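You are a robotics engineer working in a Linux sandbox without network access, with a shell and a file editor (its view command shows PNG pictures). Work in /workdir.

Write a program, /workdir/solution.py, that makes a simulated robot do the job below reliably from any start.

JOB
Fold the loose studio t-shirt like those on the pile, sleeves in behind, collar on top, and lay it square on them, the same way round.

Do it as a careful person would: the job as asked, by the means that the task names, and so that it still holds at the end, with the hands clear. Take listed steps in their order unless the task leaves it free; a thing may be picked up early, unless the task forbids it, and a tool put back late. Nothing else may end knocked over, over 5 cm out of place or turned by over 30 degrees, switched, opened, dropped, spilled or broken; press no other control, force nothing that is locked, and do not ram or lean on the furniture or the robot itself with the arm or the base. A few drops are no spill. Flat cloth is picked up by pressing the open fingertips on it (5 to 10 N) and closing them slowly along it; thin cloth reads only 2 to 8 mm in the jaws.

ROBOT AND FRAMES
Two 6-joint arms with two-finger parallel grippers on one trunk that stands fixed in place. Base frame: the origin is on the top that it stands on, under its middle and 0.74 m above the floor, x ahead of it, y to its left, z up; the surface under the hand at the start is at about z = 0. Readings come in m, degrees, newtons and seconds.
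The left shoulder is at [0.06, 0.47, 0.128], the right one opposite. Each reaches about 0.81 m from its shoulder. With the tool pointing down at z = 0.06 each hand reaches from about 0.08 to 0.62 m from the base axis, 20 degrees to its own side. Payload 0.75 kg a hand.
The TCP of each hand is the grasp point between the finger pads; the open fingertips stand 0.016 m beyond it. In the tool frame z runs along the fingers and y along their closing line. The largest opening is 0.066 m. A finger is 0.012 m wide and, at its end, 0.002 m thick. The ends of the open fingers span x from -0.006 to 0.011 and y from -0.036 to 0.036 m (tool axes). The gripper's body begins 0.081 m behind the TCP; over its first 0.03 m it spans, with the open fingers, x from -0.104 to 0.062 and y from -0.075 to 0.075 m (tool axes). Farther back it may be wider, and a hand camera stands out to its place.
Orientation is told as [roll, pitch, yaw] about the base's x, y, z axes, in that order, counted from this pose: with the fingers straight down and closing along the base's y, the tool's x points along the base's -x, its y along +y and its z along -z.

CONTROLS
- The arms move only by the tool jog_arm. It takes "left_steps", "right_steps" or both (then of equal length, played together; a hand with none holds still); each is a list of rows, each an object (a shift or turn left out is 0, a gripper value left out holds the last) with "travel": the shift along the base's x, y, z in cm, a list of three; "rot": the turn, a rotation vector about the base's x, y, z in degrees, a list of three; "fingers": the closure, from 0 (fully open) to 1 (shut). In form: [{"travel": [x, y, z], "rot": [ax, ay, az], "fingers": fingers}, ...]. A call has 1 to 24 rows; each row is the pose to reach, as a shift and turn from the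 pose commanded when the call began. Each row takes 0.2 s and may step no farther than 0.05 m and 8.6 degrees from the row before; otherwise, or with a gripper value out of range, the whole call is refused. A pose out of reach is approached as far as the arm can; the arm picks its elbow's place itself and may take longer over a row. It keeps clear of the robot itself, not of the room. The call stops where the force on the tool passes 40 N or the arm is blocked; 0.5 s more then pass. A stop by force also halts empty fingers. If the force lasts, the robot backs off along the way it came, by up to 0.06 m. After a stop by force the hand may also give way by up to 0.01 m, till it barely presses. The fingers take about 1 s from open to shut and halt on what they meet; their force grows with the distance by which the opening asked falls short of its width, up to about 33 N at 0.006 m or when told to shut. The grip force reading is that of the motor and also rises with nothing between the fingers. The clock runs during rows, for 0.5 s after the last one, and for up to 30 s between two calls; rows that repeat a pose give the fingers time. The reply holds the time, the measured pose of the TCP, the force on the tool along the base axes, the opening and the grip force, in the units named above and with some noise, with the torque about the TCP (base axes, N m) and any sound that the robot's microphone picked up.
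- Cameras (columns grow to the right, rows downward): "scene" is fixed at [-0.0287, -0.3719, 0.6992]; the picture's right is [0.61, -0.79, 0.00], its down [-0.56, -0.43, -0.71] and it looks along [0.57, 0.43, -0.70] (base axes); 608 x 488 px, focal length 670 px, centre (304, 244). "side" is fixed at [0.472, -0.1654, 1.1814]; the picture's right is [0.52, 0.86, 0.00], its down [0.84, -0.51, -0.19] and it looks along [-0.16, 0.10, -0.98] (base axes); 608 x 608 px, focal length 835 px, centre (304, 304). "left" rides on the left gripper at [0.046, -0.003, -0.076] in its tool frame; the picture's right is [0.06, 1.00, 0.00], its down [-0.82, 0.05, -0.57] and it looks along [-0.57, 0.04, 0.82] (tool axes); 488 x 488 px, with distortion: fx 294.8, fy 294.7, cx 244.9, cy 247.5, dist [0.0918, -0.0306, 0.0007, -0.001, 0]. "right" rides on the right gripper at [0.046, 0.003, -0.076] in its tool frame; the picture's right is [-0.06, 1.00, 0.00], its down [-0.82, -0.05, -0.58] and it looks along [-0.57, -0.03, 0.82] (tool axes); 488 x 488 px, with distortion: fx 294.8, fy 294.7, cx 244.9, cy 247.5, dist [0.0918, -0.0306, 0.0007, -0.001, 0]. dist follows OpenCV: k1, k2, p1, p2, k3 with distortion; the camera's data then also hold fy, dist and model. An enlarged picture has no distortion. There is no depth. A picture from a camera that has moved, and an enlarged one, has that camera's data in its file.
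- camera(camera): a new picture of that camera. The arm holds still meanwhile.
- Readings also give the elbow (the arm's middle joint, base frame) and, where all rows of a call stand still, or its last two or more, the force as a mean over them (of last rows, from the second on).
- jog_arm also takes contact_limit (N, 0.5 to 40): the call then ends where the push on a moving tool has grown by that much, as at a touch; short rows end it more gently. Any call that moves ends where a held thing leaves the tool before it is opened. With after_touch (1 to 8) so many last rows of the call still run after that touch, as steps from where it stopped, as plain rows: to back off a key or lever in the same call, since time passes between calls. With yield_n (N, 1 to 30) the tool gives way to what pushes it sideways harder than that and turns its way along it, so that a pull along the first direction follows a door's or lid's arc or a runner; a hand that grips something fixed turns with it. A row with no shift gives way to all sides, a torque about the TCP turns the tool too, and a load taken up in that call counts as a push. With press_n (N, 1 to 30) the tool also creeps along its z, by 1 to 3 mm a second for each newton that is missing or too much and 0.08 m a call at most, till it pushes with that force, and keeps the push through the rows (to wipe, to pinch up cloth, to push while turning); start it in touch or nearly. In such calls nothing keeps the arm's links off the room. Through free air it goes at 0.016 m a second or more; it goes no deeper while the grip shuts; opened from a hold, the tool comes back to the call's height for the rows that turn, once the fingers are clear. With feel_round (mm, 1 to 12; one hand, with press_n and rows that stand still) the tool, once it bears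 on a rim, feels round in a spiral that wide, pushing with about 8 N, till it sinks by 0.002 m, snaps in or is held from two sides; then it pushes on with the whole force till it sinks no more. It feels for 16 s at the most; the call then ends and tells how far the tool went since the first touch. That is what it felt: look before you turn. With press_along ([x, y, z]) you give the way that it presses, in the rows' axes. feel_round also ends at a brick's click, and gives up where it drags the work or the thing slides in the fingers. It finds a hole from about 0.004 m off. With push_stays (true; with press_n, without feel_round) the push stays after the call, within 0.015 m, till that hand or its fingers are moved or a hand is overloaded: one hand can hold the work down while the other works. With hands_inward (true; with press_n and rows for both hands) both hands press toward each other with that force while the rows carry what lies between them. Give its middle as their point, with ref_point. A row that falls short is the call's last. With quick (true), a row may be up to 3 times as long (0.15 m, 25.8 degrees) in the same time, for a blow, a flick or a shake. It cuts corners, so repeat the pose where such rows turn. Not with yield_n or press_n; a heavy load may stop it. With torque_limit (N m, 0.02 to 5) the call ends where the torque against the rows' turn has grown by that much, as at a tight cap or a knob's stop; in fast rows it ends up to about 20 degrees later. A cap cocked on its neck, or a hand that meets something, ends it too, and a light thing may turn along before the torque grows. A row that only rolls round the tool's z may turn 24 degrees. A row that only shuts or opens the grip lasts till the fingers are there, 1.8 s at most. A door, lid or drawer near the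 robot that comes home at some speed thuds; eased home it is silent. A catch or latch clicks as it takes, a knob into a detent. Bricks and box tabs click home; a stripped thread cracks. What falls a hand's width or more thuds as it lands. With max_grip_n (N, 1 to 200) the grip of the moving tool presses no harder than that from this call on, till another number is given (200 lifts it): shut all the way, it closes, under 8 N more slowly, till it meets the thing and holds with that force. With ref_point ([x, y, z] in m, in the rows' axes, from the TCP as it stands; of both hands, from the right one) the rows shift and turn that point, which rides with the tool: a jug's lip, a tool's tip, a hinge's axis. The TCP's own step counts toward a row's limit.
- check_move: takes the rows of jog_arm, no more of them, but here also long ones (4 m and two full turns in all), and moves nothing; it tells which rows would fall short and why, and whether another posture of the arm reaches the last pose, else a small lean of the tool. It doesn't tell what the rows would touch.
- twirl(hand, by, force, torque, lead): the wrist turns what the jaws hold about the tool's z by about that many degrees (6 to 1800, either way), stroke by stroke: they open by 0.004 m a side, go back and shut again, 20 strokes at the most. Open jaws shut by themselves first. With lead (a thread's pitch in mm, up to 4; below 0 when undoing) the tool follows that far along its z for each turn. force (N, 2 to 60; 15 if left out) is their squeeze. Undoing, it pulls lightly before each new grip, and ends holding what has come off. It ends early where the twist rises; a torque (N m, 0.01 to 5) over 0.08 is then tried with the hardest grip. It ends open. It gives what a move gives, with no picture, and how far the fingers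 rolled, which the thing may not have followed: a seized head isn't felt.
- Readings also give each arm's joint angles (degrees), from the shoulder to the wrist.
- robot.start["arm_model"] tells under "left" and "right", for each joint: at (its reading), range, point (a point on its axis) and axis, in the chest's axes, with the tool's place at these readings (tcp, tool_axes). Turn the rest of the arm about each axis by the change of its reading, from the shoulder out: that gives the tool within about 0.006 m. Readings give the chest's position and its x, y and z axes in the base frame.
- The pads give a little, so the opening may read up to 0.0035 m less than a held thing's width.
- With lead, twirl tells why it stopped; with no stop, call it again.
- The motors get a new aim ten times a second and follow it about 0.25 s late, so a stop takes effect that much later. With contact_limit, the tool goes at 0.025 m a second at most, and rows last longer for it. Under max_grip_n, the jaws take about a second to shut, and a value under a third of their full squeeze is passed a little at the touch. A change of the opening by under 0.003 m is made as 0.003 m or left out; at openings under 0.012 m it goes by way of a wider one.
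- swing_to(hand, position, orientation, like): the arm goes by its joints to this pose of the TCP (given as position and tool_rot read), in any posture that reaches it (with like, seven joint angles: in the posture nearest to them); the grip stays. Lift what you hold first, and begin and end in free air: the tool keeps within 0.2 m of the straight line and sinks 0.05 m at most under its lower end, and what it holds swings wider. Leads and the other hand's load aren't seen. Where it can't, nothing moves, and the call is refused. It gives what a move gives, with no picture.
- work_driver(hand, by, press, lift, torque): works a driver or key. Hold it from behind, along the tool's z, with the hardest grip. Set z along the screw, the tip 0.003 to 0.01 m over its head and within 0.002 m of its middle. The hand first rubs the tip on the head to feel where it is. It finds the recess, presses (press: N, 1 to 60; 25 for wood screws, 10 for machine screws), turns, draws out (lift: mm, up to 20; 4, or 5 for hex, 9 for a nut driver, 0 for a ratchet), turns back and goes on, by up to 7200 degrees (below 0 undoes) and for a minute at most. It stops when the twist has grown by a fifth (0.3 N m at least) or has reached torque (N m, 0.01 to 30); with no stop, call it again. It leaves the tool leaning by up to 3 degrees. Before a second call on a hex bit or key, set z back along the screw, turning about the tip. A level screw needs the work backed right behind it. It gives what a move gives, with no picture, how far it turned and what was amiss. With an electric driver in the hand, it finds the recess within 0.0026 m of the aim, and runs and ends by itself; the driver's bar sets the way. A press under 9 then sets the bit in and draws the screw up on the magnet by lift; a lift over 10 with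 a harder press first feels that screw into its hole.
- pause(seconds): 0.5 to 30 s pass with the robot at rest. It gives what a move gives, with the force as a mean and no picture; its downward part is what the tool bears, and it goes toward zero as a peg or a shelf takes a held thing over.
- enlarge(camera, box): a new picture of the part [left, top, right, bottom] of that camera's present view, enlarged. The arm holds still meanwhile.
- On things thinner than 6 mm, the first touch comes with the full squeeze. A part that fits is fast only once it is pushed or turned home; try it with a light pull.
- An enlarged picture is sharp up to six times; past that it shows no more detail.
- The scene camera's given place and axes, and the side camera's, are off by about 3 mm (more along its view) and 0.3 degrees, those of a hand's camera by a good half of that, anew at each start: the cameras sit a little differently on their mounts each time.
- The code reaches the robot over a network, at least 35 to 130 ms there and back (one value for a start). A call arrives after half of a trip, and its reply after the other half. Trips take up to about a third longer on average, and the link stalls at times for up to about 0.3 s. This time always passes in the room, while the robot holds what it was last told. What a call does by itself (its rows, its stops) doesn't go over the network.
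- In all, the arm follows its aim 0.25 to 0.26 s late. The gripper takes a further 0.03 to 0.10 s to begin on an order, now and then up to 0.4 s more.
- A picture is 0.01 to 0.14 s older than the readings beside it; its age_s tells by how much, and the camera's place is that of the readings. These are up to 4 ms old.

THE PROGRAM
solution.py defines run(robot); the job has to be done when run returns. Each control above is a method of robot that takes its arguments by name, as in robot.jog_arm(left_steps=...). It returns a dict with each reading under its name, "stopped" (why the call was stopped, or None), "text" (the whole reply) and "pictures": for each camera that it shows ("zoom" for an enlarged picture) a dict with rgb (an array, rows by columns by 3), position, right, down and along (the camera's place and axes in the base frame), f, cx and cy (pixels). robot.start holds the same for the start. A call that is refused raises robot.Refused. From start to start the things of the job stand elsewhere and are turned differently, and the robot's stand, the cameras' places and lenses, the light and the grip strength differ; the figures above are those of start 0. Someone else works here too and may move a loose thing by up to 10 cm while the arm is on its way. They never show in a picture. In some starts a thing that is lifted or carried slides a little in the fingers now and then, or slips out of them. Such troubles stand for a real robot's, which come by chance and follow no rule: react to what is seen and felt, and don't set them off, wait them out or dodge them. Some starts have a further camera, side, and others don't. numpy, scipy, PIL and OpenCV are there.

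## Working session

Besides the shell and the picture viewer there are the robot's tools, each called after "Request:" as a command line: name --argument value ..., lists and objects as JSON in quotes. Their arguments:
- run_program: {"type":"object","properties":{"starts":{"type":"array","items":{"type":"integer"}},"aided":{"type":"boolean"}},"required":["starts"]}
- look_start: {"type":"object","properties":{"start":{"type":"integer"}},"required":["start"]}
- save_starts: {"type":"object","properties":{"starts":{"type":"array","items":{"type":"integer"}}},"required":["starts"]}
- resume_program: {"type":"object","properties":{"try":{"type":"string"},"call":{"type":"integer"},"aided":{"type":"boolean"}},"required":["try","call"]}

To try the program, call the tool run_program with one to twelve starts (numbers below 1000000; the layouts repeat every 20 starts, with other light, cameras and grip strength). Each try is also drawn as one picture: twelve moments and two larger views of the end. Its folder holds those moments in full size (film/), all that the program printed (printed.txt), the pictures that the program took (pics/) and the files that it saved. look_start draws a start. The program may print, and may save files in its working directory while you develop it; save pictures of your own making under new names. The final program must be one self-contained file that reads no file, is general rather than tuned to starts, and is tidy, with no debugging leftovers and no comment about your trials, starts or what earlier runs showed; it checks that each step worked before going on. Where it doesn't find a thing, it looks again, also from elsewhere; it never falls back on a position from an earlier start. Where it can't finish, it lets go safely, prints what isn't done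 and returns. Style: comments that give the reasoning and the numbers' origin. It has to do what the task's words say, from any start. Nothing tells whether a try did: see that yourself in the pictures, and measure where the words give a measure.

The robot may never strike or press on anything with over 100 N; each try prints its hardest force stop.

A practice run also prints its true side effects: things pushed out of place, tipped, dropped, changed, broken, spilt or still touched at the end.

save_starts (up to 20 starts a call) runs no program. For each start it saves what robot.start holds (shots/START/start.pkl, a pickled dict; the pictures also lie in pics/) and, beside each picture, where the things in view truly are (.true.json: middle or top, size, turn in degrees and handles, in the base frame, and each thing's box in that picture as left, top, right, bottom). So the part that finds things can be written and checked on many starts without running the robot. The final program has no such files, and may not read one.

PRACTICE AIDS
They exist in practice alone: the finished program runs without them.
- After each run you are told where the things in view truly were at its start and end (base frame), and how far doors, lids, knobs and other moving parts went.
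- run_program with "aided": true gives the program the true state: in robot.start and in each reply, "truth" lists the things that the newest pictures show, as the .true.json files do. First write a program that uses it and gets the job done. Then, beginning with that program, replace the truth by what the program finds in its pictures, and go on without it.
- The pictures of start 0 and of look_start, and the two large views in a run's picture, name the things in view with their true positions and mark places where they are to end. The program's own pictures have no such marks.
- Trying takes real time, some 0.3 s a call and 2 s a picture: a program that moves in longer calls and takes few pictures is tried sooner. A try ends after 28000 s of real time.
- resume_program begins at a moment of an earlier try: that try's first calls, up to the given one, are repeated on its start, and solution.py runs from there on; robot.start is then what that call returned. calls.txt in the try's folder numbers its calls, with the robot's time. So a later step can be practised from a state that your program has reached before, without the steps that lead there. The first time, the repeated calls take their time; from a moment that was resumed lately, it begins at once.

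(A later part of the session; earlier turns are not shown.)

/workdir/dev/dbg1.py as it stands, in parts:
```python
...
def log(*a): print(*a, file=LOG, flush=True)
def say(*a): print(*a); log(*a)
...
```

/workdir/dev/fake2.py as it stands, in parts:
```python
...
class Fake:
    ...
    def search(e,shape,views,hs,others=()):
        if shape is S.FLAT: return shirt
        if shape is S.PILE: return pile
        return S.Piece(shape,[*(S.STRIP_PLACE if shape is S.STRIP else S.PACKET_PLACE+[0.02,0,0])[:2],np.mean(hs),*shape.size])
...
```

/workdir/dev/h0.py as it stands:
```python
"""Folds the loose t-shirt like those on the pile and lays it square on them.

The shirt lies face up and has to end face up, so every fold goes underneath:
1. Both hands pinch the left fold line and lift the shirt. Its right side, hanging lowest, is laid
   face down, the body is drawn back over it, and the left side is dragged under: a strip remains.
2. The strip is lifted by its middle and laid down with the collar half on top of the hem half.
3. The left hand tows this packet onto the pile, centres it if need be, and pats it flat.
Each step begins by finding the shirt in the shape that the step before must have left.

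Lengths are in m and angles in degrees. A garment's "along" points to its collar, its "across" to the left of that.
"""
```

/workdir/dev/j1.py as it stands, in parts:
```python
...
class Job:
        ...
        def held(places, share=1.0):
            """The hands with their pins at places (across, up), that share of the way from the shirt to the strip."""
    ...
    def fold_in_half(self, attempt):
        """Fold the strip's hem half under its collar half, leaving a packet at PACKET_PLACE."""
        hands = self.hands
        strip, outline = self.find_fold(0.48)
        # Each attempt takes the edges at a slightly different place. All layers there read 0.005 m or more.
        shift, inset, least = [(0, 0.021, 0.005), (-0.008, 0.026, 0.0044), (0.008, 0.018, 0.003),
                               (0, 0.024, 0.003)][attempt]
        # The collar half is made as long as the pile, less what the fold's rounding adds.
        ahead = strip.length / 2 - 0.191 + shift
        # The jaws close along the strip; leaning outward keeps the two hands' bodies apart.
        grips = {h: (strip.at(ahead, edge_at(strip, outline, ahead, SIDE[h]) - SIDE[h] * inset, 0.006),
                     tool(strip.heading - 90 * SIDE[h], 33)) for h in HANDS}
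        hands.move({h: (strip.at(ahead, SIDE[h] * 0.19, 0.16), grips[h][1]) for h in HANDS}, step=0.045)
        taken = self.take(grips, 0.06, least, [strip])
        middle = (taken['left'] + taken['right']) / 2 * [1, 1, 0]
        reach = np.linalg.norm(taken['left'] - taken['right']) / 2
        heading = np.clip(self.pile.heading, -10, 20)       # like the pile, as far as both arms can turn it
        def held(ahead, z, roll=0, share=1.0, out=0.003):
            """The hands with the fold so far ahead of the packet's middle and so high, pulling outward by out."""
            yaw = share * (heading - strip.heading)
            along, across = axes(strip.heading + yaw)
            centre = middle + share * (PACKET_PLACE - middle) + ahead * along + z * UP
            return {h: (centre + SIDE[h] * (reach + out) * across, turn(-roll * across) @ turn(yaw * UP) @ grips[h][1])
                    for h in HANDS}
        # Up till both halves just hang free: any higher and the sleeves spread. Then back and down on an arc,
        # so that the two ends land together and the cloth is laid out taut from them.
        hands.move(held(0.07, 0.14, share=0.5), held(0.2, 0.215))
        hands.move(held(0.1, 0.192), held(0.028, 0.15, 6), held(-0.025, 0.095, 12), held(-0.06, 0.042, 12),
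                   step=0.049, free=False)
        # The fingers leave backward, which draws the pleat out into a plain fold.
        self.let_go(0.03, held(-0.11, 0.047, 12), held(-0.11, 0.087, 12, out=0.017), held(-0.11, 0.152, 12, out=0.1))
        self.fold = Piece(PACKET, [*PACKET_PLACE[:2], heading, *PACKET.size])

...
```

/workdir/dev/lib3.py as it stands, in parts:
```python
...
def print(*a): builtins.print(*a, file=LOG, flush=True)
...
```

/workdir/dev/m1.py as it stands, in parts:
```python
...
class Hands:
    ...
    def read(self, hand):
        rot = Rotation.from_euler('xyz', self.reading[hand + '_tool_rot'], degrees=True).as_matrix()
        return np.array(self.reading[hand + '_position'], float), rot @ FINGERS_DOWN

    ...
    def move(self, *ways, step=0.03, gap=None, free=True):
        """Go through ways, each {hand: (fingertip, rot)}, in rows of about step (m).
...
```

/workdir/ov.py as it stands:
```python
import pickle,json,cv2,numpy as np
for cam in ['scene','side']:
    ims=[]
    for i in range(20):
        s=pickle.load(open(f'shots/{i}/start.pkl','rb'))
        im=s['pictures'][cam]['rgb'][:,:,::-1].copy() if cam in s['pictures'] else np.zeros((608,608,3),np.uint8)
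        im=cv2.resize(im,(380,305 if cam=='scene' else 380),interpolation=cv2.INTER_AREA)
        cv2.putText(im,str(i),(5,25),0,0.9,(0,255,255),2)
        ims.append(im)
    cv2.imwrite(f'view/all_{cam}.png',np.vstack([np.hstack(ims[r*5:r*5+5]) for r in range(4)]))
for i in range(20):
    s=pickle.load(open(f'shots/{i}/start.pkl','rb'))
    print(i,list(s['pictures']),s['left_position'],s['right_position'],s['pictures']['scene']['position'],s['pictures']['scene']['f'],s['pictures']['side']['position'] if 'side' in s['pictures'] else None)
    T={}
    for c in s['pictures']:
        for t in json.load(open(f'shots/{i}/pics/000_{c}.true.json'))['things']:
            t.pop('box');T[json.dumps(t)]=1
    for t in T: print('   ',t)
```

```bash
cd /workdir/runs; sed -n 44,70p 030_start1013/calls.txt | tr '\n' ';'; echo; sed -n 42,68p 030_start1012/calls.txt | tr '\n' ';'; echo; cat /workdir/dev/hf.py; cat /workdir/dev/st.py
```

```text
44 62.5 s jog_arm;45 65.8 s jog_arm;46 68.5 s jog_arm;47 69.5 s jog_arm;48 70.8 s jog_arm;49 71.6 s jog_arm;50 72.9 s jog_arm;51 75.4 s jog_arm;52 75.6 s camera;53 79.4 s jog_arm;54 81.2 s jog_arm;55 81.4 s camera;56 81.6 s camera;57 82.5 s jog_arm;58 83.6 s jog_arm;59 85.2 s jog_arm;60 93.9 s jog_arm;61 94.7 s jog_arm;62 95.8 s jog_arm;63 98.7 s jog_arm;64 101.4 s jog_arm;65 102.4 s jog_arm;66 103.5 s jog_arm;67 104.6 s jog_arm;68 105.8 s jog_arm;69 108.3 s jog_arm;70 108.5 s camera;
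42 53.9 s jog_arm;43 57.0 s jog_arm;44 59.8 s jog_arm;45 61.0 s jog_arm;46 61.9 s jog_arm;47 62.9 s jog_arm;48 64.2 s jog_arm;49 66.6 s jog_arm;50 66.7 s camera;51 69.0 s jog_arm;52 70.4 s jog_arm;53 70.5 s camera;54 70.6 s camera;55 71.5 s jog_arm;56 72.4 s jog_arm;57 74.0 s jog_arm;58 82.0 s jog_arm;59 82.8 s jog_arm;60 83.8 s jog_arm;61 86.8 s jog_arm;62 89.7 s jog_arm;63 95.2 s jog_arm;64 96.2 s jog_arm;65 97.2 s jog_arm;66 98.4 s jog_arm;67 100.8 s jog_arm;68 100.8 s camera;
import re,sys,glob,numpy as np
for run in sys.argv[1:]:
  for f in sorted(glob.glob(f'/workdir/runs/{run}_start*/log.txt')):
    L=open(f).read().split('\n'); st=f.split('start')[1].split('/')[0]
    try:
        iS=[i for i,l in enumerate(L) if l.startswith('S ')][0]; iP=[i for i,l in enumerate(L) if l.startswith('P ')][0]
    except IndexError: continue
    g=[l for l in L[:iS] if l.startswith('grip')][-2:]
    sl=' '.join('%3s/%3s'%tuple(l.split(']')[1].split()) for l in g)
    own=lambda l:np.array(re.findall(r'-?\d+',l.split('own')[1]),int)
    s,p=own(L[iS+1]),own(L[iP+1]); top=re.search(r'top (\d+)',L[iP+1])[1]
    hi=[l for l in L[iS:iP] if re.search(r'left \[ *\d+ +-?\d+ +2[0-4]\d\] .*right \[ *\d+ +-?\d+ +2[0-4]\d\]',l) and 'w=0.00' in l]
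    e=[x.split()[-1] for x in re.findall(r'err=\[([^\]]*)\]',hi[0])] if hi else ''
    pin=[l for l in L[iS:iP] if l.startswith('pinch')][-1]
    print(run,st,'slant',sl,'|',L[iS],'hem',s[:4],'|',pin[6:],'dz',*e,'|',L[iP],'hem',p[:4],'top',top)
# widths of strip / packet / final from the outline, in the true frame
from ov import *
def pts(R,d,z,c,u,lim):
    v=R.view(d); pl,fr=R.eyes.stand(v); P=S.meet(pl,v.edge@fr.T,z)-c; w=np.array([-u[1],u[0],0]); Q=np.c_[P@u,P@w]
    return Q[(abs(Q[:,0])<lim)&(abs(Q[:,1])<0.135)]
def side(Q,a,b,s):
    m=Q[(Q[:,0]>a)&(Q[:,0]<b)&(Q[:,1]*s>0.03)]; return int(1000*np.median(m[:,1])) if len(m) else 0
import re
for f in sorted(glob.glob(f'/workdir/runs/{sys.argv[1]}_start*')):
    st=f.split('start')[-1]; R=Run(sys.argv[1],st); L=open(f+'/log.txt').read(); out=st+' '+open(f+'/printed.txt').readline().strip()[:14].ljust(14)
    M=re.findall(r'\((\d+) (-?\d+)\) (-?[\d.]+) L (\d+) W (\d+) top (\d+) box (.*) own (.*) neck \[ *(-?\d+) +(-?\d+)\]',L)
    try:
        m=[x for x in M if int(x[3])>300 and int(x[4])<300][0]; c=np.array([int(m[0]),int(m[1]),0])/1000; u=S.axes(float(m[2]))[0]
        Q=pts(R,R.pick('right','strip0'),0.007,c,u,0.22)
        out+=' S '+' '.join('%d/%d'%(side(Q,a,a+0.05,1),side(Q,a,a+0.05,-1)) for a in (-0.18,-0.03,0.11))+' nk %3s top %s'%(m[9],m[5])
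        m=[x for x in M if int(x[3])<300][0]; c=np.array([int(m[0]),int(m[1]),0])/1000; u=S.axes(float(m[2]))[0]
        Q=pts(R,R.pick('right','packet0'),0.014,c,u,0.14); own=np.array(re.findall(r'-?\d+',m[7]),int)
        out+=' | P L%s '%m[3]+' '.join('%d/%d'%(side(Q,a,a+0.04,1),side(Q,a,a+0.04,-1)) for a in (-0.075,-0.02,0.035))+' nk %s %3s hem %d %d top %s'%(m[8],m[9],own[0],own[2],m[5])
        d=R.pick('left','inspect-1'); sh,pl=R.truth(d); c=np.array([*pl['centre'][:2],0]); u=S.axes((pl['yaw']+180)%180-90)[0]
        Q=pts(R,d,0.05,c,u,0.14); out+=' | F %d..%d %d..%d'%(*(1000*np.r_[Q[:,0].min(),Q[:,0].max(),Q[:,1].min(),Q[:,1].max()]),)
    except IndexError: pass
    print(out)
```

```bash
cd /workdir/runs; python3 - <<'EOF'
import glob,re,numpy as np
for d in sorted(glob.glob('02[6-9]_*')+glob.glob('030_*')):
    L=[l.split() for l in open(d+'/calls.txt') if re.match(r'\d+ ',l)]
    t=np.array([float(l[1]) for l in L]); k=[l[3] for l in L]; dt=np.diff(t,prepend=0)
    # packet look = camera call followed by jog, camera, jog, jog, camera, camera
    cams=[i for i,x in enumerate(k) if x=='camera']
    pairs=[i for i in cams if i+1 in cams and i-1 not in cams and i+2 not in cams]
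    last=pairs[-1]; prev=[p for p in pairs if p<last][-1]
    end=[i for i in cams if i>prev+1][0]
    print(d[:3],d.split('start')[1],' '.join('%.1f'%x for x in dt[prev+5:end]), '<<<' if dt[end-5]>1.6 or dt[end-6]>3.3 else '')
EOF
ls 030_start1012/film
```

```text
026 360 9.1 0.8 1.0 2.6 2.6 1.2 1.0 0.8 1.2 2.6 
026 361 9.4 0.7 1.1 2.8 2.7 1.0 1.1 1.0 1.2 2.4 
026 363 4.4 0.7 1.0 3.0 2.6 5.6 1.0 1.1 1.1 2.5 <<<
026 364 4.4 0.8 1.0 2.8 2.8 1.2 1.0 1.0 1.2 2.5 
026 366 2.7 0.8 0.9 2.9 2.3 5.6 1.0 1.0 1.3 2.0 <<<
026 367 4.1 0.9 1.0 2.8 2.4 1.2 1.0 0.9 1.5 2.2 
026 372 13.0 0.8 1.0 3.0 2.9 1.0 1.0 1.0 1.2 2.6 
026 375 8.5 0.8 1.0 2.9 2.7 1.0 1.0 1.1 1.2 2.5 
026 377 8.4 0.8 1.0 2.8 2.5 5.6 1.0 1.0 1.4 2.3 <<<
026 380 8.3 0.8 1.0 3.0 2.6 1.2 1.0 1.2 1.2 2.6 
026 387 8.9 0.8 1.0 2.8 2.4 1.1 1.0 1.0 1.4 2.2 
026 392 8.1 0.9 1.0 2.9 2.9 1.1 1.1 1.1 1.3 2.5 
027 402 13.8 0.8 1.5 2.9 2.6 1.2 1.0 1.0 1.5 2.4 
027 405 4.9 0.8 1.0 2.8 2.2 5.5 1.0 0.9 1.2 2.0 <<<
027 406 4.8 0.8 1.1 2.8 2.3 5.7 1.0 1.1 1.2 2.1 <<<
027 408 8.5 0.8 1.1 2.9 2.5 5.6 1.1 1.1 1.4 2.4 <<<
027 409 8.4 0.7 1.0 2.9 2.5 1.1 1.1 1.0 1.2 2.0 
027 410 5.0 0.8 1.0 3.0 2.8 1.0 1.0 1.0 1.2 2.5 
027 411 4.0 0.8 0.9 2.9 2.8 1.2 1.0 1.0 1.3 2.5 
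027 413 9.0 0.8 1.2 2.9 2.6 1.4 1.1 1.0 1.2 2.5 
027 414 8.6 0.7 1.0 2.8 2.4 1.2 1.0 1.0 1.2 2.1 
027 416 9.1 0.8 1.0 3.1 2.9 1.2 0.9 1.1 1.3 2.5 
027 418 3.9 0.8 0.9 2.8 2.4 1.2 1.1 1.0 1.4 2.2 
027 419 9.0 0.7 1.0 3.1 2.2 5.6 1.2 1.0 1.1 2.0 <<<
028 422 4.8 0.9 1.0 3.0 2.7 1.4 1.1 1.0 1.4 2.6 
028 425 7.7 0.8 1.5 2.9 2.7 1.2 1.1 1.1 1.2 2.1 
028 429 8.6 0.7 1.0 2.8 2.6 1.0 1.0 1.0 1.2 1.9 
028 430 5.5 0.8 1.0 2.8 3.0 1.2 1.0 0.9 1.2 2.4 
028 431 8.7 0.8 1.1 3.0 3.0 1.0 1.1 1.0 1.2 2.5 
028 433 3.0 0.8 1.0 2.8 2.7 1.0 1.0 1.0 1.4 2.4 
028 438 10.1 0.8 1.0 2.9 2.6 5.7 1.4 1.1 1.4 2.3 <<<
028 439 9.2 0.7 1.0 2.9 2.6 1.0 1.0 1.0 1.2 2.0 
028 445 4.8 0.9 1.0 2.8 2.4 5.6 1.0 1.2 1.3 2.2 <<<
028 446 4.3 0.8 1.0 2.8 2.6 5.6 1.0 1.0 1.2 2.0 <<<
028 449 5.3 0.8 0.9 2.8 2.3 1.1 1.0 1.0 1.2 2.0 
028 453 9.0 0.7 1.0 2.7 2.6 1.0 0.9 1.0 1.4 2.5 
029 1000 4.3 0.8 1.0 3.0 2.7 1.2 1.0 1.0 1.1 2.5 
029 1001 4.7 0.8 1.1 2.8 2.7 1.2 1.0 1.1 1.2 2.6 
029 1002 2.8 0.8 1.0 2.8 2.6 1.2 0.9 1.0 1.5 2.5 
029 1003 5.0 0.8 1.0 2.6 2.6 5.6 1.1 0.9 1.2 2.5 <<<
029 1004 4.6 0.8 0.9 2.9 2.8 1.2 1.0 1.0 1.2 2.2 
029 1005 8.8 0.8 0.9 2.9 2.6 5.5 1.0 1.0 1.4 2.0 <<<
029 1006 3.0 0.7 1.0 2.8 2.7 5.5 1.0 1.0 1.2 2.1 <<<
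029 1007 3.2 0.8 1.0 2.8 2.7 1.2 1.0 1.2 1.4 2.3 
029 1008 8.4 0.9 1.0 2.9 3.1 1.3 1.1 1.2 1.5 2.3 
029 1009 3.8 0.7 1.1 2.8 2.6 1.1 1.0 1.0 1.2 2.1 
029 1010 9.8 0.8 1.0 2.9 2.8 1.2 1.2 1.0 1.2 2.5 
029 1011 4.5 0.7 1.0 3.1 2.9 0.9 1.0 0.9 1.2 2.4 
030 1012 8.0 0.8 1.0 3.0 2.9 5.5 1.0 1.0 1.2 2.4 <<<
030 1013 8.7 0.8 1.1 2.9 2.7 1.0 1.1 1.1 1.2 2.5 
030 1014 4.1 0.8 1.0 2.8 2.6 1.2 1.0 0.9 1.4 2.0 
030 1015 5.4 0.7 1.0 2.8 2.6 1.2 1.0 1.0 1.2 2.7 
030 1016 8.5 0.8 1.0 3.1 2.8 1.3 1.0 1.0 1.3 2.4 
030 1017 9.0 0.7 1.0 2.6 2.8 1.2 0.9 0.8 1.4 2.2 
030 1018 8.6 0.9 1.0 2.9 2.8 1.2 1.0 1.0 1.5 2.2 
030 1019 4.2 0.8 1.0 2.8 2.6 1.0 1.0 1.0 1.4 2.0 
030 2020 3.2 0.8 1.0 2.9 2.9 1.2 1.2 1.0 1.3 2.5 
030 2022 3.7 0.8 1.1 2.9 2.7 1.2 1.2 1.1 1.2 2.5 
030 2026 5.0 0.7 1.0 2.8 2.6 1.4 1.0 0.9 1.3 2.1 
030 2028 4.0 0.8 1.0 2.9 2.6 1.2 1.0 1.0 1.5 2.3 
00_0s.png
01_10s.png
02_26s.png
03_36s.png
04_48s.png
05_67s.png
06_82s.png
07_101s.png
08_108s.png
09_122s.png
10_143s.png
11_157s.png
```

```bash
cd /workdir/runs; for d in 026_start363 027_start405 028_start438 028_start439; do echo == $d; awk '/^S /{f=1} /^P /{if(f){print;getline;print;exit}} f' $d/log.txt | tail -n 12 | cut -c1-260; done; cd /workdir/dev; python3 hf.py 026 027 028 | cut -c1-150 | awk '{print $1,$2,$(NF-12),$(NF-11),$(NF-10),$(NF-9),$(NF-8),$(NF-7),$(NF-6),$(NF-5),$(NF-4),$(NF-3),$(NF-2),$(NF-1),$NF}'
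```

```text
== 026_start363
pinch 0.0064 0.0069
   tips [ 0 -4  5] [-1  3  3]
t=57.2 left [330 -22  46] err=[ -3   3 -11] w=0.0062 q=[ 53.  31.  86.  32.  44. -59.] right [ 324 -114   46] err=[0 0 1] w=0.0067 q=[ 43.  12. 115.  39.  38. -73.]
t=60.2 left [540 -37 215] err=[-1  0  1] w=0.0062 q=[ 36.  44.  42.  47.  54. -88.] right [ 523 -133  215] err=[-2  0  0] w=0.0067 q=[ 27.  29.  54.  26.  78. -54.]
t=62.8 left [284   9  42] err=[ 4  0 -1] w=0.0062 q=[ 58.  21. 103.  31.  31. -69.] right [267 -88  42] err=[ 7 -1  0] w=0.0067 q=[ 60.   6. 127.  12.  12. -36.]
t=69.4 left [235  17  47] err=[ 5 -1 -1] w=0.0301 q=[ 63.  16. 110.  29.  27. -64.] right [218 -79  47] err=[4 1 5] w=0.0297 q=[ 70.   3. 128. -12.  15.  -4.]
t=70.5 left [238  31  87] err=[ 4  0 -1] w=0.0301 q=[ 62.   9. 110.  26.  32. -61.] right [216 -93  87] err=[ 1 -1  2] w=0.0297 q=[ 70.  -5. 128.  -9.  22.  -8.]
t=71.6 left [252 113 152] err=[2 1 3] w=0.0301 q=[ 52.  -8. 117.  26.  45. -66.] right [ 201 -175  152] err=[ 2 -2  3] w=0.0297 q=[ 65. -12. 115.  -2.  67. -18.]
t=74.1 left [320 240 220] err=[ 0 -1 -6] w=0.066 q=[41. -2. 92.  2. 90. -4.] right [ 286 -125  286] err=[ 3  0 -3] w=0.0658 q=[ 57.   9.  65.  -2. 100.   0.]
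agree 0.96 [('right', 0.96)]
P 193 160
    (346 -50) -11.6 L 193 W 160 top 38 box [-101   55][-87 -80][ 90 -82][83 77] own [77 46][ 64 -26][32 35][ 33 -63] neck [91 -4]
== 027_start405
pinch 0.0065 0.0065
   tips [1 0 7] [2 0 3]
t=62.4 left [335 -20  46] err=[-1  2 -5] w=0.0062 q=[ 53.  31.  86.  30.  44. -52.] right [ 335 -125   46] err=[ 1 -2  1] w=0.0059 q=[ 39.  12. 115.  42.  40. -86.]
t=65.2 left [532  16 215] err=[-2  0  5] w=0.0062 q=[ 35.  40.  41.  31.  66. -55.] right [538 -95 215] err=[-2  0 -3] w=0.0059 q=[ 28.  36.  45.  34.  77. -76.]
t=67.4 left [272   2  42] err=[ 1 -2 -3] w=0.0062 q=[ 64.  19. 107.  13.  20. -33.] right [ 278 -109   42] err=[2 3 2] w=0.0059 q=[ 52.   5. 126.  41.  22. -86.]
t=73.9 left [222   0  47] err=[ 1 -3 -2] w=0.0301 q=[ 71.  16. 110.   0.  21. -15.] right [ 228 -112   47] err=[0 1 4] w=0.0298 q=[ 60.  -1. 132.  33.  19. -71.]
t=74.8 left [221  13  87] err=[ 1 -1  0] w=0.0301 q=[ 70.  10. 110.   1.  27. -16.] right [ 229 -125   87] err=[-1  0  3] w=0.0298 q=[ 58.  -8. 131.  25.  27. -63.]
t=76.0 left [217  96 152] err=[1 0 2] w=0.0301 q=[ 66. -10. 120.   5.  37. -24.] right [ 233 -208  152] err=[2 0 1] w=0.0298 q=[ 47. -12. 116.  15.  70. -58.]
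t=78.0 left [320 240 220] err=[-3  0 -5] w=0.066 q=[41. -2. 92.  1. 90.  0.] right [ 286 -125  286] err=[-3 -2 -1] w=0.066 q=[ 56.   8.  66.   2. 101.  -7.]
agree 0.88 [('right', 0.88)]
P 183 158
    (341 -46) 3.8 L 183 W 158 top 53 box [88 72][-94  62][-84 -81][ 72 -91] own [42 39][ 33 -27][33 27][ 20 -68] neck [85 -5]
== 028_start438
pinch 0.0068 0.0064
   tips [-1 -3  5] [1 2 1]
t=90.8 left [332 -21  46] err=[  3   1 -11] w=0.0066 q=[ 51.  31.  85.  36.  44. -60.] right [ 330 -121   46] err=[-2 -1 -4] w=0.0062 q=[ 41.  12. 116.  40.  39. -79.]
t=93.7 left [539 -15 215] err=[-5  0  2] w=0.0066 q=[ 34.  41.  43.  45.  59. -80.] right [ 529 -121  215] err=[-2  0  1] w=0.0064 q=[ 27.  33.  48.  27.  81. -60.]
t=96.3 left [280   8  42] err=[3 3 0] w=0.0066 q=[ 58.  18. 107.  35.  24. -67.] right [270 -98  42] err=[ 3 -1  0] w=0.0062 q=[ 58.   5. 127.  26.  15. -58.]
t=103.4 left [230  13  47] err=[ 4  3 -1] w=0.0306 q=[ 64.  14. 112.  25.  23. -53.] right [221 -93  47] err=[4 0 2] w=0.0301 q=[ 66.   1. 130.   4.  16. -29.]
t=104.5 left [231  27  87] err=[ 4  4 -2] w=0.0306 q=[ 63.   8. 112.  22.  30. -50.] right [ 219 -107   87] err=[ 2 -2  1] w=0.0301 q=[ 65.  -6. 130.   4.  24. -30.]
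t=105.9 left [239 109 152] err=[4 4 2] w=0.0306 q=[ 54. -10. 119.  25.  42. -58.] right [ 212 -190  152] err=[ 4 -1  1] w=0.0301 q=[ 59. -11. 114.   3.  70. -32.]
t=108.2 left [320 240 220] err=[-3  0 -3] w=0.066 q=[39. -3. 92.  6. 91. -7.] right [ 286 -125  286] err=[ 0 -2 -2] w=0.066 q=[ 57.   8.  65.  -2. 102.  -2.]
agree 1.00 [('right', 1.0)]
P 185 168
    (336 -50) -9.2 L 185 W 168 top 45 box [-87  69][-93 -71][ 84 -75][85 79] own [89 30][ 67 -45][31 27][ 36 -58] neck [87 12]
== 028_start439
pinch 0.0065 0.0076
   tips [ 2 -3  5] [1 4 5]
t=85.3 left [328 -22  46] err=[ -2   3 -10] w=0.0065 q=[ 53.  30.  87.  32.  41. -59.] right [ 324 -120   46] err=[-1 -1 -5] w=0.0076 q=[ 42.  12. 117.  40.  37. -72.]
t=88.2 left [529  20 215] err=[-1 -2  2] w=0.0063 q=[ 35.  40.  41.  31.  65. -58.] right [539 -84 215] err=[-1  0  2] w=0.0076 q=[ 28.  38.  41.  33.  77. -67.]
t=90.8 left [271  -3  42] err=[0 3 0] w=0.0063 q=[ 64.  18. 108.   9.  18. -33.] right [ 280 -108   42] err=[ 3  0 -2] w=0.0075 q=[ 51.   6. 127.  45.  21. -84.]
t=92.8 left [221  -8  47] err=[ 2  1 -1] w=0.0303 q=[ 72.  17. 109.  -3.  20. -15.] right [ 230 -112   47] err=[ 5 -1  1] w=0.0304 q=[ 58.   0. 132.  36.  19. -70.]
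t=93.8 left [219   6  87] err=[-2  0 -1] w=0.0303 q=[ 72.  10. 109.  -3.  26. -16.] right [ 231 -126   87] err=[ 4 -2  0] w=0.0304 q=[ 56.  -7. 130.  27.  28. -60.]
t=95.0 left [212  89 152] err=[ 0 -2  3] w=0.0303 q=[ 68.  -9. 119.   2.  35. -23.] right [ 239 -209  152] err=[ 1 -1  0] w=0.0304 q=[ 46. -12. 117.  16.  68. -52.]
t=97.0 left [320 240 220] err=[-4  3 -7] w=0.066 q=[40. -3. 94.  1. 88. -6.] right [ 286 -125  286] err=[ 0 -2 -3] w=0.0655 q=[ 57.   9.  65.   1. 100.   3.]
agree 1.00 [('right', 1.0)]
P 196 174
    (331 -46) 3.7 L 196 W 174 top 42 box [91 92][-86  68][-87 -78][ 97 -83] own [74 32][ 58 -42][34 24][ 49 -42] neck [102  15]
026 360 0 | P 195 162 hem [ 82 45 86 -31] top 37
026 361 3 | P 196 168 hem [ 61 27 47 -50] top 44
026 363 0 | P 193 160 hem [ 77 46 64 -26] top 38
026 364 1 | P 191 160 hem [ 88 43 81 -13] top 37
026 366 2 | P 202 173 hem [ 65 49 59 -44] top 42
026 367 2 | P 186 168 hem [ 64 53 63 -17] top 44
026 372 1 | P 189 163 hem [ 90 50 71 -24] top 41
026 375 0 | P 195 166 hem [ 73 34 63 -35] top 38
026 377 3 | P 192 165 hem [ 64 43 60 -19] top 45
026 380 1 | P 192 154 hem [ 65 30 70 -23] top 41
026 387 2 | P 191 166 hem [ 62 44 63 -23] top 38
026 392 1 | P 184 163 hem [ 77 62 70 -22] top 41
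027 402 0 | P 187 178 hem [ 74 50 53 -61] top 45
027 405 -3 | P 183 158 hem [ 42 39 33 -27] top 53
027 406 2 | P 184 173 hem [ 54 68 48 -44] top 45
027 408 2 | P 192 169 hem [ 74 54 70 -30] top 43
027 409 0 | P 188 180 hem [ 57 106 75 -31] top 43
027 410 7 3 | P 192 170 hem [100 67 76 -39] top 50
027 411 1 | P 192 171 hem [ 82 56 76 -32] top 38
027 413 1 | P 191 178 hem [ 78 95 66 -27] top 42
027 414 4 | P 187 178 hem [ 98 62 79 -49] top 46
027 416 1 | P 185 172 hem [ 76 41 65 -26] top 42
027 418 0 | P 189 174 hem [ 60 24 68 -55] top 43
027 419 1 | P 184 169 hem [ 52 58 31 -35] top 48
028 422 3 | P 190 179 hem [ 78 68 65 -37] top 46
028 425 1 | P 188 168 hem [ 62 36 68 -29] top 41
028 429 1 | P 183 152 hem [ 77 15 83 -42] top 39
028 430 0 | P 184 165 hem [ 95 61 74 -61] top 43
028 431 4 | P 194 176 hem [ 79 54 68 -31] top 42
028 433 -1 | P 183 172 hem [ 84 47 68 -25] top 45
028 438 1 | P 185 168 hem [ 89 30 67 -45] top 45
028 439 2 | P 196 174 hem [ 74 32 58 -42] top 42
028 445 -1 | P 189 165 hem [ 73 45 73 -28] top 44
028 446 3 | P 185 168 hem [ 74 29 66 -46] top 43
028 449 1 | P 181 175 hem [ 53 32 36 -36] top 47
028 453 2 | P 192 182 hem [ 94 40 75 -53] top 50
```

```bash
cd /workdir/dev; cp /workdir/solution.py final_030.py; cp j1.py j1_030.py; python3 - <<'EOF'
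s=open('j1.py').read()
old=s[s.index("        hands.move(held(0.07, 0.14, share=0.5), held(0.2, 0.215))"):s.index("        # The fingers leave backward")]
new='''        up = [held(0.07, 0.14, share=0.5), held(0.2, X['top'])]
        down = [held(*p) for p in X['down']]
        if X['one']:
            hands.move(*up, *down, step=X['step'], free=False)
        else:
            hands.move(*up)
            hands.move(*down, step=X['step'], free=False)
'''
s=s.replace(old,new).replace("ahead = strip.length / 2 - 0.191 + shift","ahead = strip.length / 2 - X['half'] + shift")
open('j2.py','w').write(s)
EOF
cat > x1.py <<'EOF'

X = dict(half=0.191, top=0.215, one=0, step=0.049,
         down=[(0.175, 0.185), (0.1, 0.155, 4), (0.02, 0.11, 9), (-0.06, 0.042, 12)])
def vary(k):
    v = 'F' if k // 20 % 2 == 0 else 'E'
    say(v)
    if v == 'F': X.update(one=1, step=0.045)
EOF
./mk.sh h0.py m1.py p1.py j2.py dbg1.py x1.py; OMP_NUM_THREADS=1 python3 fake2.py 1112 1113 1102 1109 1106 1114 1132 1133 1122 1129 1126 1134 2>&1 | tr '\n' ';' | cut -c1-1200
cat > hm.py <<'EOF'
# half-fold measures from the logs: hem slack, sleeve tips, thickness
import re,sys,glob,numpy as np
R={}
for run in sys.argv[1:]:
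  for f in sorted(glob.glob(f'/workdir/runs/{run}_start*/log.txt')):
    L=open(f).read().split('\n'); st=f.split('start')[1].split('/')[0]; v=L[0][:8]
    try:
        iS=[i for i,l in enumerate(L) if l.startswith('S ')][0]; iP=[i for i,l in enumerate(L) if l.startswith('P ')][0]
    except IndexError: print(st,'incomplete'); continue
    own=lambda l:np.array(re.findall(r'-?\d+',l.split('own')[1]),int)
    s,p=own(L[iS+1]),own(L[iP+1]); top=int(re.search(r'top (\d+)',L[iP+1])[1]); LW=[int(x) for x in L[iP].split()[1:]]
    F=[l for l in L if 'in true pile frame' in l]; ft=int(re.search(r'top (\d+)',F[-1])[1]) if F else 0
    row=[*LW,p[8]-p[0],p[8]-p[2],s[8]-s[4],s[5],s[8]-s[6],s[7],p[8]-p[4],p[5]-p[9],p[8]-p[6],p[7]-p[9],top,ft]
    R.setdefault(run+v,[]).append((st,row))
print('          L   W  hemL hemR | strip Rtip  Ltip | packet Rtip  Ltip | top final')
for v,rows in R.items():
    if len(sys.argv)<3 or v.startswith(sys.argv[-1]):
        for st,r in rows: print(st.ljust(6),*['%4d'%x for x in r])
    print(v.ljust(6)[:6],*['%4d'%x for x in np.mean([r for _,r in rows],0)],' <- mean',len(rows))
EOF
python3 hm.py 027 028
```

```text
built
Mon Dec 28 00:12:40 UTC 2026
   drawn [-0.011  0.054] 6;1112 115;   drawn [-0.011  0.038] 2;1113 119;1102 104;   drawn [-0.012  0.038] 11;1109 118;   6 trunk left 0 [0.06  0.148 0.271];1106 103;1114 99;   drawn [-0.011  0.054] 6;1132 114;   drawn [-0.011  0.038] 2;   13 joint right 60 [ 0.257 -0.116  0.035] [ 60.   6. 132.   8.   8. -31.];1133 118;   2 joint right 40 [ 0.257 -0.116  0.035] [ 60.   6. 132.   8.   8. -31.];1122 103;   drawn [-0.012  0.038] 11;1129 118;   6 trunk left 0 [0.06  0.148 0.271];1126 104;1134 98;
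          L   W  hemL hemR | strip Rtip  Ltip | packet Rtip  Ltip | top final
027pat  188  172   19   35   84   58   77  -66   56   13   55  -46   45   77  <- mean 6
027pat  187  172   25   27   86   63   78  -68   58   23   52  -53   44   77  <- mean 6
422     190  179   23   36   87   54   72  -62   64   11   46  -19   46   79
430     184  165    2   23   86   60   89  -62   67   34   80  -59   43   79
431     194  176   14   25   89   58   81  -69   59    5   41  -36   42   71
445     189  165   20   20   86   62   71  -63   53   23   57  -69   44   80
449     181  175   46   63   88   56   81  -66   43    1   35  -41   47   84
453     192  182    2   21   90   49   86  -53   58  -19   54  -44   50   72
028pat  188  173   17   31   87   56   80  -62   57    9   52  -44   45   77  <- mean 6
425     188  168   24   18   85   57   74  -78   57   43   30  -30   41   82
429     183  152   12    6   85   63   80  -51   89   68   77  -40   39   81
433     183  172   10   26   82   68   73  -68   54   30   47  -43   45   81
438     185  168   -2   20   75   56   69  -66   56   15   51  -70   45   80
439     196  174   28   44   97   37   82  -52   68    9   53  -57   42   76
446     185  168   24   32   90   64   68  -62   72   50   48  -37   43   77
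028pat  186  167   16   24   85   57   74  -62   66   35   51  -46   42   79  <- mean 6
```

Request:
run_program --starts '[1112,1113,1102,1109,1106,1114,1132,1133,1122,1129,1126,1134]' --aided true

```text
start 1112: the program ran to its end; ended at 150 s after 91 calls; force stops 0; side effects: none; picture: runs/031_start1112/film.png
truly, at the start (base frame, m): blue studio t-shirt middle [0.37, -0.194, 0.002], its own corners (two of the hem, then the upper outer ends) [[0.149, -0.068, 0.002], [0.183, -0.368, 0.002], [0.496, -0.411, 0.003], [0.444, 0.046, 0.003]], the middle of its top edge [0.549, -0.174, 0.002], 100% lying open; folded blue t-shirt middle [0.264, 0.213, 0.03], turned -59.0 degrees; folded blue t-shirt middle [0.271, 0.21, 0.01], turned -62.0 degrees
truly, at the end (base frame, m): blue studio t-shirt middle [0.267, 0.206, 0.054], its own corners (two of the hem, then the upper outer ends) [[0.308, 0.306, 0.049], [0.364, 0.199, 0.047], [0.307, 0.236, 0.046], [0.319, 0.215, 0.05]], the middle of its top edge [0.346, 0.267, 0.042], 28% lying open; folded blue t-shirt middle [0.264, 0.213, 0.03], turned -59.0 degrees; folded blue t-shirt middle [0.271, 0.21, 0.01], turned -62.0 degrees
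E
pinch 0.0025 0.005
pinch 0.0045 0.0039
S 380 162
pinch 0.0062 0.0078
P 192 177
NOTE 124.2 stopped in row 8 (left hand): the held thing left the tool; the commanded pose i []
pinch 0.0087
seen [-91  93  89 -96]
seen [-91  92  93 -96]

start 1113: the program ran to its end; ended at 139 s after 93 calls; force stops 0; side effects: none; picture: runs/031_start1113/film.png
truly, at the start (base frame, m): blue studio t-shirt middle [0.398, -0.153, 0.002], its own corners (two of the hem, then the upper outer ends) [[0.187, -0.01, 0.002], [0.199, -0.311, 0.002], [0.507, -0.379, 0.003], [0.49, 0.081, 0.003]], the middle of its top edge [0.578, -0.146, 0.002], 100% lying open; folded blue t-shirt middle [0.223, 0.242, 0.03], turned -113.0 degrees; folded blue t-shirt middle [0.222, 0.233, 0.01], turned -116.0 degrees
truly, at the end (base frame, m): blue studio t-shirt middle [0.211, 0.24, 0.053], its own corners (two of the hem, then the upper outer ends) [[0.297, 0.243, 0.042], [0.267, 0.168, 0.058], [0.261, 0.204, 0.05], [0.226, 0.181, 0.067]], the middle of its top edge [0.309, 0.226, 0.048], 28% lying open; folded blue t-shirt middle [0.223, 0.242, 0.03], turned -113.0 degrees; folded blue t-shirt middle [0.222, 0.233, 0.01], turned -116.0 degrees
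E
pinch 0.0022 0.0032
pinch 0.0043 0.0043
S 384 151
pinch 0.0068 0.0061
P 191 174
pinch 0.0076
seen [-81  92  93 -91]
seen [-84  91  85 -90]

start 1102: the program ran to its end; ended at 116 s after 72 calls; force stops 0; side effects: none; picture: runs/031_start1102/film.png
truly, at the start (base frame, m): blue studio t-shirt middle [0.302, -0.11, 0.002], its own corners (two of the hem, then the upper outer ends) [[0.106, 0.053, 0.002], [0.088, -0.248, 0.002], [0.388, -0.346, 0.003], [0.417, 0.113, 0.003]], the middle of its top edge [0.482, -0.121, 0.002], 100% lying open; folded blue t-shirt middle [0.308, 0.332, 0.03], turned -111.0 degrees; folded blue t-shirt middle [0.307, 0.323, 0.01], turned -113.0 degrees
truly, at the end (base frame, m): blue studio t-shirt middle [0.301, 0.333, 0.052], its own corners (two of the hem, then the upper outer ends) [[0.395, 0.342, 0.049], [0.359, 0.246, 0.045], [0.352, 0.292, 0.046], [0.351, 0.296, 0.051]], the middle of its top edge [0.402, 0.307, 0.043], 30% lying open; folded blue t-shirt middle [0.308, 0.332, 0.03], turned -111.0 degrees; folded blue t-shirt middle [0.307, 0.323, 0.01], turned -113.0 degrees
E
pinch 0.004 0.0043
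S 379 155
pinch 0.0076 0.0058
P 190 180
pinch 0.009
seen [-88  99 100 -96]
seen [-92  97  98 -97]

start 1109: the program ran to its end; ended at 160 s after 93 calls; force stops 0; side effects: none; picture: runs/031_start1109/film.png
truly, at the start (base frame, m): blue studio t-shirt middle [0.426, -0.149, 0.002], its own corners (two of the hem, then the upper outer ends) [[0.196, -0.039, 0.002], [0.252, -0.335, 0.002], [0.568, -0.357, 0.003], [0.482, 0.096, 0.003]], the middle of its top edge [0.603, -0.116, 0.002], 100% lying open; folded blue t-shirt middle [0.37, 0.262, 0.03], turned -85.0 degrees; folded blue t-shirt middle [0.377, 0.257, 0.01], turned -87.0 degrees
truly, at the end (base frame, m): blue studio t-shirt middle [0.359, 0.262, 0.053], its own corners (two of the hem, then the upper outer ends) [[0.453, 0.305, 0.049], [0.459, 0.232, 0.046], [0.393, 0.301, 0.057], [0.391, 0.206, 0.064]], the middle of its top edge [0.452, 0.268, 0.046], 26% lying open; folded blue t-shirt middle [0.37, 0.262, 0.03], turned -85.0 degrees; folded blue t-shirt middle [0.377, 0.257, 0.01], turned -87.0 degrees
E
pinch 0.0025 0.0053
pinch 0.0039 0.0029
S 387 151
pinch 0.0066 0.0078
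P 197 159
pinch 0.0101
seen [-93  95  73 -86]
seen [-93  97  75 -80]

start 1106: the program ran to its end; ended at 115 s after 72 calls; force stops 0; side effects: none; picture: runs/031_start1106/film.png
truly, at the start (base frame, m): blue studio t-shirt middle [0.32, -0.099, 0.002], its own corners (two of the hem, then the upper outer ends) [[0.107, 0.04, 0.002], [0.124, -0.261, 0.003], [0.434, -0.323, 0.003], [0.407, 0.137, 0.003]], the middle of its top edge [0.5, -0.088, 0.002], 100% lying open; folded blue t-shirt middle [0.148, 0.265, 0.03], turned -81.0 degrees; folded blue t-shirt middle [0.155, 0.263, 0.01], turned -84.0 degrees
truly, at the end (base frame, m): blue studio t-shirt middle [0.145, 0.275, 0.052], its own corners (two of the hem, then the upper outer ends) [[0.222, 0.358, 0.036], [0.238, 0.253, 0.048], [0.189, 0.3, 0.046], [0.198, 0.25, 0.054]], the middle of its top edge [0.241, 0.291, 0.042], 29% lying open; folded blue t-shirt middle [0.148, 0.265, 0.03], turned -81.0 degrees; folded blue t-shirt middle [0.155, 0.263, 0.01], turned -84.0 degrees
E
pinch 0.0042 0.004
S 383 154
pinch 0.0065 0.0069
P 192 180
pinch 0.0086
seen [-98  68  99 -87]
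seen [-97  69  97 -83]

start 1114: the program ran to its end; ended at 118 s after 72 calls; force stops 0; side effects: none; picture: runs/031_start1114/film.png
truly, at the start (base frame, m): blue studio t-shirt middle [0.392, -0.082, 0.002], its own corners (two of the hem, then the upper outer ends) [[0.174, 0.05, 0.002], [0.201, -0.25, 0.002], [0.513, -0.302, 0.003], [0.471, 0.157, 0.003]], the middle of its top edge [0.571, -0.065, 0.002], 100% lying open; folded blue t-shirt middle [0.196, 0.229, 0.03], turned -86.0 degrees; folded blue t-shirt middle [0.203, 0.223, 0.01], turned -89.0 degrees
truly, at the end (base frame, m): blue studio t-shirt middle [0.194, 0.234, 0.054], its own corners (two of the hem, then the upper outer ends) [[0.274, 0.28, 0.046], [0.29, 0.205, 0.047], [0.238, 0.274, 0.046], [0.235, 0.195, 0.056]], the middle of its top edge [0.285, 0.275, 0.053], 27% lying open; folded blue t-shirt middle [0.196, 0.229, 0.03], turned -86.0 degrees; folded blue t-shirt middle [0.203, 0.223, 0.01], turned -89.0 degrees; measuring jug middle [0.538, -0.72, 0.243], turned -90.0 degrees
E
pinch 0.0031 0.0037
S 386 149
pinch 0.0084 0.005
P 190 173
pinch 0.0074
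seen [-89 101  90 -79]
seen [-89 102  98 -78]

start 1132: the program ran to its end; ended at 144 s after 90 calls; force stops 0; side effects: none; picture: runs/031_start1132/film.png
truly, at the start (base frame, m): blue studio t-shirt middle [0.37, -0.194, 0.002], its own corners (two of the hem, then the upper outer ends) [[0.149, -0.068, 0.002], [0.183, -0.368, 0.002], [0.496, -0.411, 0.003], [0.444, 0.046, 0.003]], the middle of its top edge [0.549, -0.174, 0.002], 100% lying open; folded blue t-shirt middle [0.264, 0.213, 0.03], turned -59.0 degrees; folded blue t-shirt middle [0.271, 0.21, 0.01], turned -62.0 degrees
truly, at the end (base frame, m): blue studio t-shirt middle [0.26, 0.209, 0.052], its own corners (two of the hem, then the upper outer ends) [[0.306, 0.314, 0.043], [0.367, 0.186, 0.05], [0.307, 0.247, 0.046], [0.314, 0.218, 0.051]], the middle of its top edge [0.335, 0.27, 0.043], 31% lying open; folded blue t-shirt middle [0.264, 0.213, 0.03], turned -59.0 degrees; folded blue t-shirt middle [0.271, 0.21, 0.01], turned -62.0 degrees
F
pinch 0.0027 0.0029
pinch 0.0046 0.0042
S 383 154
pinch 0.0084 0.0057
P 186 182
pinch 0.0073
seen [ -89   87   94 -100]
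seen [-89  88 102 -98]

start 1133: the program ran to its end; ended at 136 s after 92 calls; force stops 0; side effects: none; picture: runs/031_start1133/film.png
truly, at the start (base frame, m): blue studio t-shirt middle [0.398, -0.153, 0.002], its own corners (two of the hem, then the upper outer ends) [[0.187, -0.01, 0.002], [0.199, -0.311, 0.002], [0.507, -0.379, 0.003], [0.49, 0.081, 0.003]], the middle of its top edge [0.578, -0.146, 0.002], 100% lying open; folded blue t-shirt middle [0.223, 0.242, 0.03], turned -113.0 degrees; folded blue t-shirt middle [0.222, 0.233, 0.01], turned -116.0 degrees
truly, at the end (base frame, m): blue studio t-shirt middle [0.206, 0.243, 0.053], its own corners (two of the hem, then the upper outer ends) [[0.307, 0.234, 0.053], [0.279, 0.176, 0.05], [0.264, 0.258, 0.061], [0.215, 0.19, 0.057]], the middle of its top edge [0.298, 0.219, 0.056], 27% lying open; folded blue t-shirt middle [0.223, 0.242, 0.03], turned -113.0 degrees; folded blue t-shirt middle [0.222, 0.233, 0.01], turned -116.0 degrees
F
pinch 0.0024 0.0079
pinch 0.0043 0.0037
S 387 150
pinch 0.0076 0.0065
P 193 169
pinch 0.0076
seen [-89  85  88 -97]
seen [-94  86  84 -98]

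start 1122: the program ran to its end; ended at 130 s after 71 calls; force stops 0; side effects: none; picture: runs/031_start1122/film.png
truly, at the start (base frame, m): blue studio t-shirt middle [0.302, -0.11, 0.002], its own corners (two of the hem, then the upper outer ends) [[0.106, 0.053, 0.002], [0.088, -0.248, 0.002], [0.388, -0.346, 0.003], [0.417, 0.113, 0.003]], the middle of its top edge [0.482, -0.121, 0.002], 100% lying open; folded blue t-shirt middle [0.308, 0.332, 0.03], turned -111.0 degrees; folded blue t-shirt middle [0.307, 0.323, 0.01], turned -113.0 degrees
truly, at the end (base frame, m): blue studio t-shirt middle [0.301, 0.326, 0.053], its own corners (two of the hem, then the upper outer ends) [[0.394, 0.329, 0.049], [0.354, 0.251, 0.051], [0.345, 0.276, 0.049], [0.334, 0.277, 0.054]], the middle of its top edge [0.404, 0.307, 0.043], 30% lying open; folded blue t-shirt middle [0.308, 0.332, 0.03], turned -111.0 degrees; folded blue t-shirt middle [0.307, 0.323, 0.01], turned -113.0 degrees
F
pinch 0.0045 0.0039
S 380 158
pinch 0.0069 0.0078
P 195 186
NOTE 98.7 stopped in row 7 (left hand): the held thing left the tool; the commanded pose i []
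pinch 0.0087
seen [ -94   96   92 -100]
seen [ -94   96   82 -100]

start 1129: the program ran to its end; ended at 138 s after 92 calls; force stops 0; side effects: none; picture: runs/031_start1129/film.png
truly, at the start (base frame, m): blue studio t-shirt middle [0.426, -0.149, 0.002], its own corners (two of the hem, then the upper outer ends) [[0.196, -0.039, 0.002], [0.252, -0.335, 0.002], [0.568, -0.357, 0.003], [0.482, 0.096, 0.003]], the middle of its top edge [0.603, -0.116, 0.002], 100% lying open; folded blue t-shirt middle [0.37, 0.262, 0.03], turned -85.0 degrees; folded blue t-shirt middle [0.377, 0.257, 0.01], turned -87.0 degrees
truly, at the end (base frame, m): blue studio t-shirt middle [0.356, 0.254, 0.053], its own corners (two of the hem, then the upper outer ends) [[0.438, 0.293, 0.051], [0.448, 0.246, 0.046], [0.407, 0.289, 0.053], [0.405, 0.22, 0.055]], the middle of its top edge [0.449, 0.288, 0.051], 26% lying open; folded blue t-shirt middle [0.37, 0.262, 0.03], turned -85.0 degrees; folded blue t-shirt middle [0.377, 0.257, 0.01], turned -87.0 degrees
F
pinch 0.0023 0.0032
pinch 0.0042 0.0042
S 387 152
pinch 0.0067 0.0084
P 195 164
NOTE 111.8 stopped in row 6 (left hand): the held thing left the tool; the commanded pose i []
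pinch 0.0084
seen [-92  95  75 -92]
seen [-94  94  85 -87]

start 1126: the program ran to its end; ended at 112 s after 71 calls; force stops 0; side effects: none; picture: runs/031_start1126/film.png
truly, at the start (base frame, m): blue studio t-shirt middle [0.32, -0.099, 0.002], its own corners (two of the hem, then the upper outer ends) [[0.107, 0.04, 0.002], [0.124, -0.261, 0.003], [0.434, -0.323, 0.003], [0.407, 0.137, 0.003]], the middle of its top edge [0.5, -0.088, 0.002], 100% lying open; folded blue t-shirt middle [0.148, 0.265, 0.03], turned -81.0 degrees; folded blue t-shirt middle [0.155, 0.263, 0.01], turned -84.0 degrees
truly, at the end (base frame, m): blue studio t-shirt middle [0.149, 0.273, 0.053], its own corners (two of the hem, then the upper outer ends) [[0.207, 0.319, 0.043], [0.226, 0.245, 0.047], [0.179, 0.309, 0.049], [0.213, 0.239, 0.056]], the middle of its top edge [0.253, 0.285, 0.032], 28% lying open; folded blue t-shirt middle [0.148, 0.265, 0.03], turned -81.0 degrees; folded blue t-shirt middle [0.155, 0.263, 0.01], turned -84.0 degrees
F
pinch 0.0032 0.0042
S 379 158
pinch 0.0068 0.0063
P 202 173
pinch 0.0086
seen [-96  84  83 -82]
seen [-97  82  82 -83]

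start 1134: the program ran to its end; ended at 111 s after 71 calls; force stops 0; side effects: none; picture: runs/031_start1134/film.png
truly, at the start (base frame, m): blue studio t-shirt middle [0.392, -0.082, 0.002], its own corners (two of the hem, then the upper outer ends) [[0.174, 0.05, 0.002], [0.201, -0.25, 0.002], [0.513, -0.302, 0.003], [0.471, 0.157, 0.003]], the middle of its top edge [0.571, -0.065, 0.002], 100% lying open; folded blue t-shirt middle [0.196, 0.229, 0.03], turned -86.0 degrees; folded blue t-shirt middle [0.203, 0.223, 0.01], turned -89.0 degrees
truly, at the end (base frame, m): blue studio t-shirt middle [0.183, 0.238, 0.054], its own corners (two of the hem, then the upper outer ends) [[0.272, 0.294, 0.047], [0.285, 0.228, 0.047], [0.196, 0.3, 0.058], [0.219, 0.184, 0.064]], the middle of its top edge [0.278, 0.253, 0.046], 24% lying open; folded blue t-shirt middle [0.196, 0.229, 0.03], turned -86.0 degrees; folded blue t-shirt middle [0.203, 0.223, 0.01], turned -89.0 degrees; measuring jug middle [0.538, -0.72, 0.243], turned -90.0 degrees
F
pinch 0.0041 0.0038
S 385 148
pinch 0.0067 0.0064
P 194 160
pinch 0.0104
seen [-89  96  87 -79]
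seen [-89  94  91 -78]
```

```bash
cd /workdir/dev; python3 hm.py 031; python3 ov.py 031 1112,1113,1102,1109,1106,1114,1132,1133,1122,1129,1126,1134 0.15 right:packet0:0.34,-0.05,0.02 left:-1:P 2>/dev/null
```

```text
          L   W  hemL hemR | strip Rtip  Ltip | packet Rtip  Ltip | top final
1102    190  180   19   22   88   48   74  -60   45  -24   42  -31   45   75
1106    192  180    4   11   89   59   72  -65   53   16   49  -37   37   80
1109    197  159   -4   -2   90   54   79  -75   58   41   70  -56   49   73
1112    192  177   12   15   90   49   77  -57   54    4   51  -33   40   80
1113    191  174    4   31   85   50   85  -64   46  -31   62  -73   40   74
1114    190  173   11    7   94   59   79  -53   44    1   65  -71   35   75
031E    192  173    7   14   89   53   77  -62   50    1   56  -50   41   76  <- mean 6
1122    195  186   21   32   91   45   73  -61   49  -49   60  -56   40   75
1126    202  173   46   37   96   54   68  -61   73   25   48  -45   36   81
1129    195  164   13   10   93   52   78  -56   43   11   62  -62   42   74
1132    186  182    1   12   83   56   77  -69   36    4   45  -37   47   76
1133    193  169    2    5   94   66   82  -64   47   18   64  -65   34   73
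1134    194  160   -1    0   79   69   76  -71   78   65   69  -66   39   77
031F    194  172   13   16   89   57   75  -63   54   12   58  -55   39   76  <- mean 6
```

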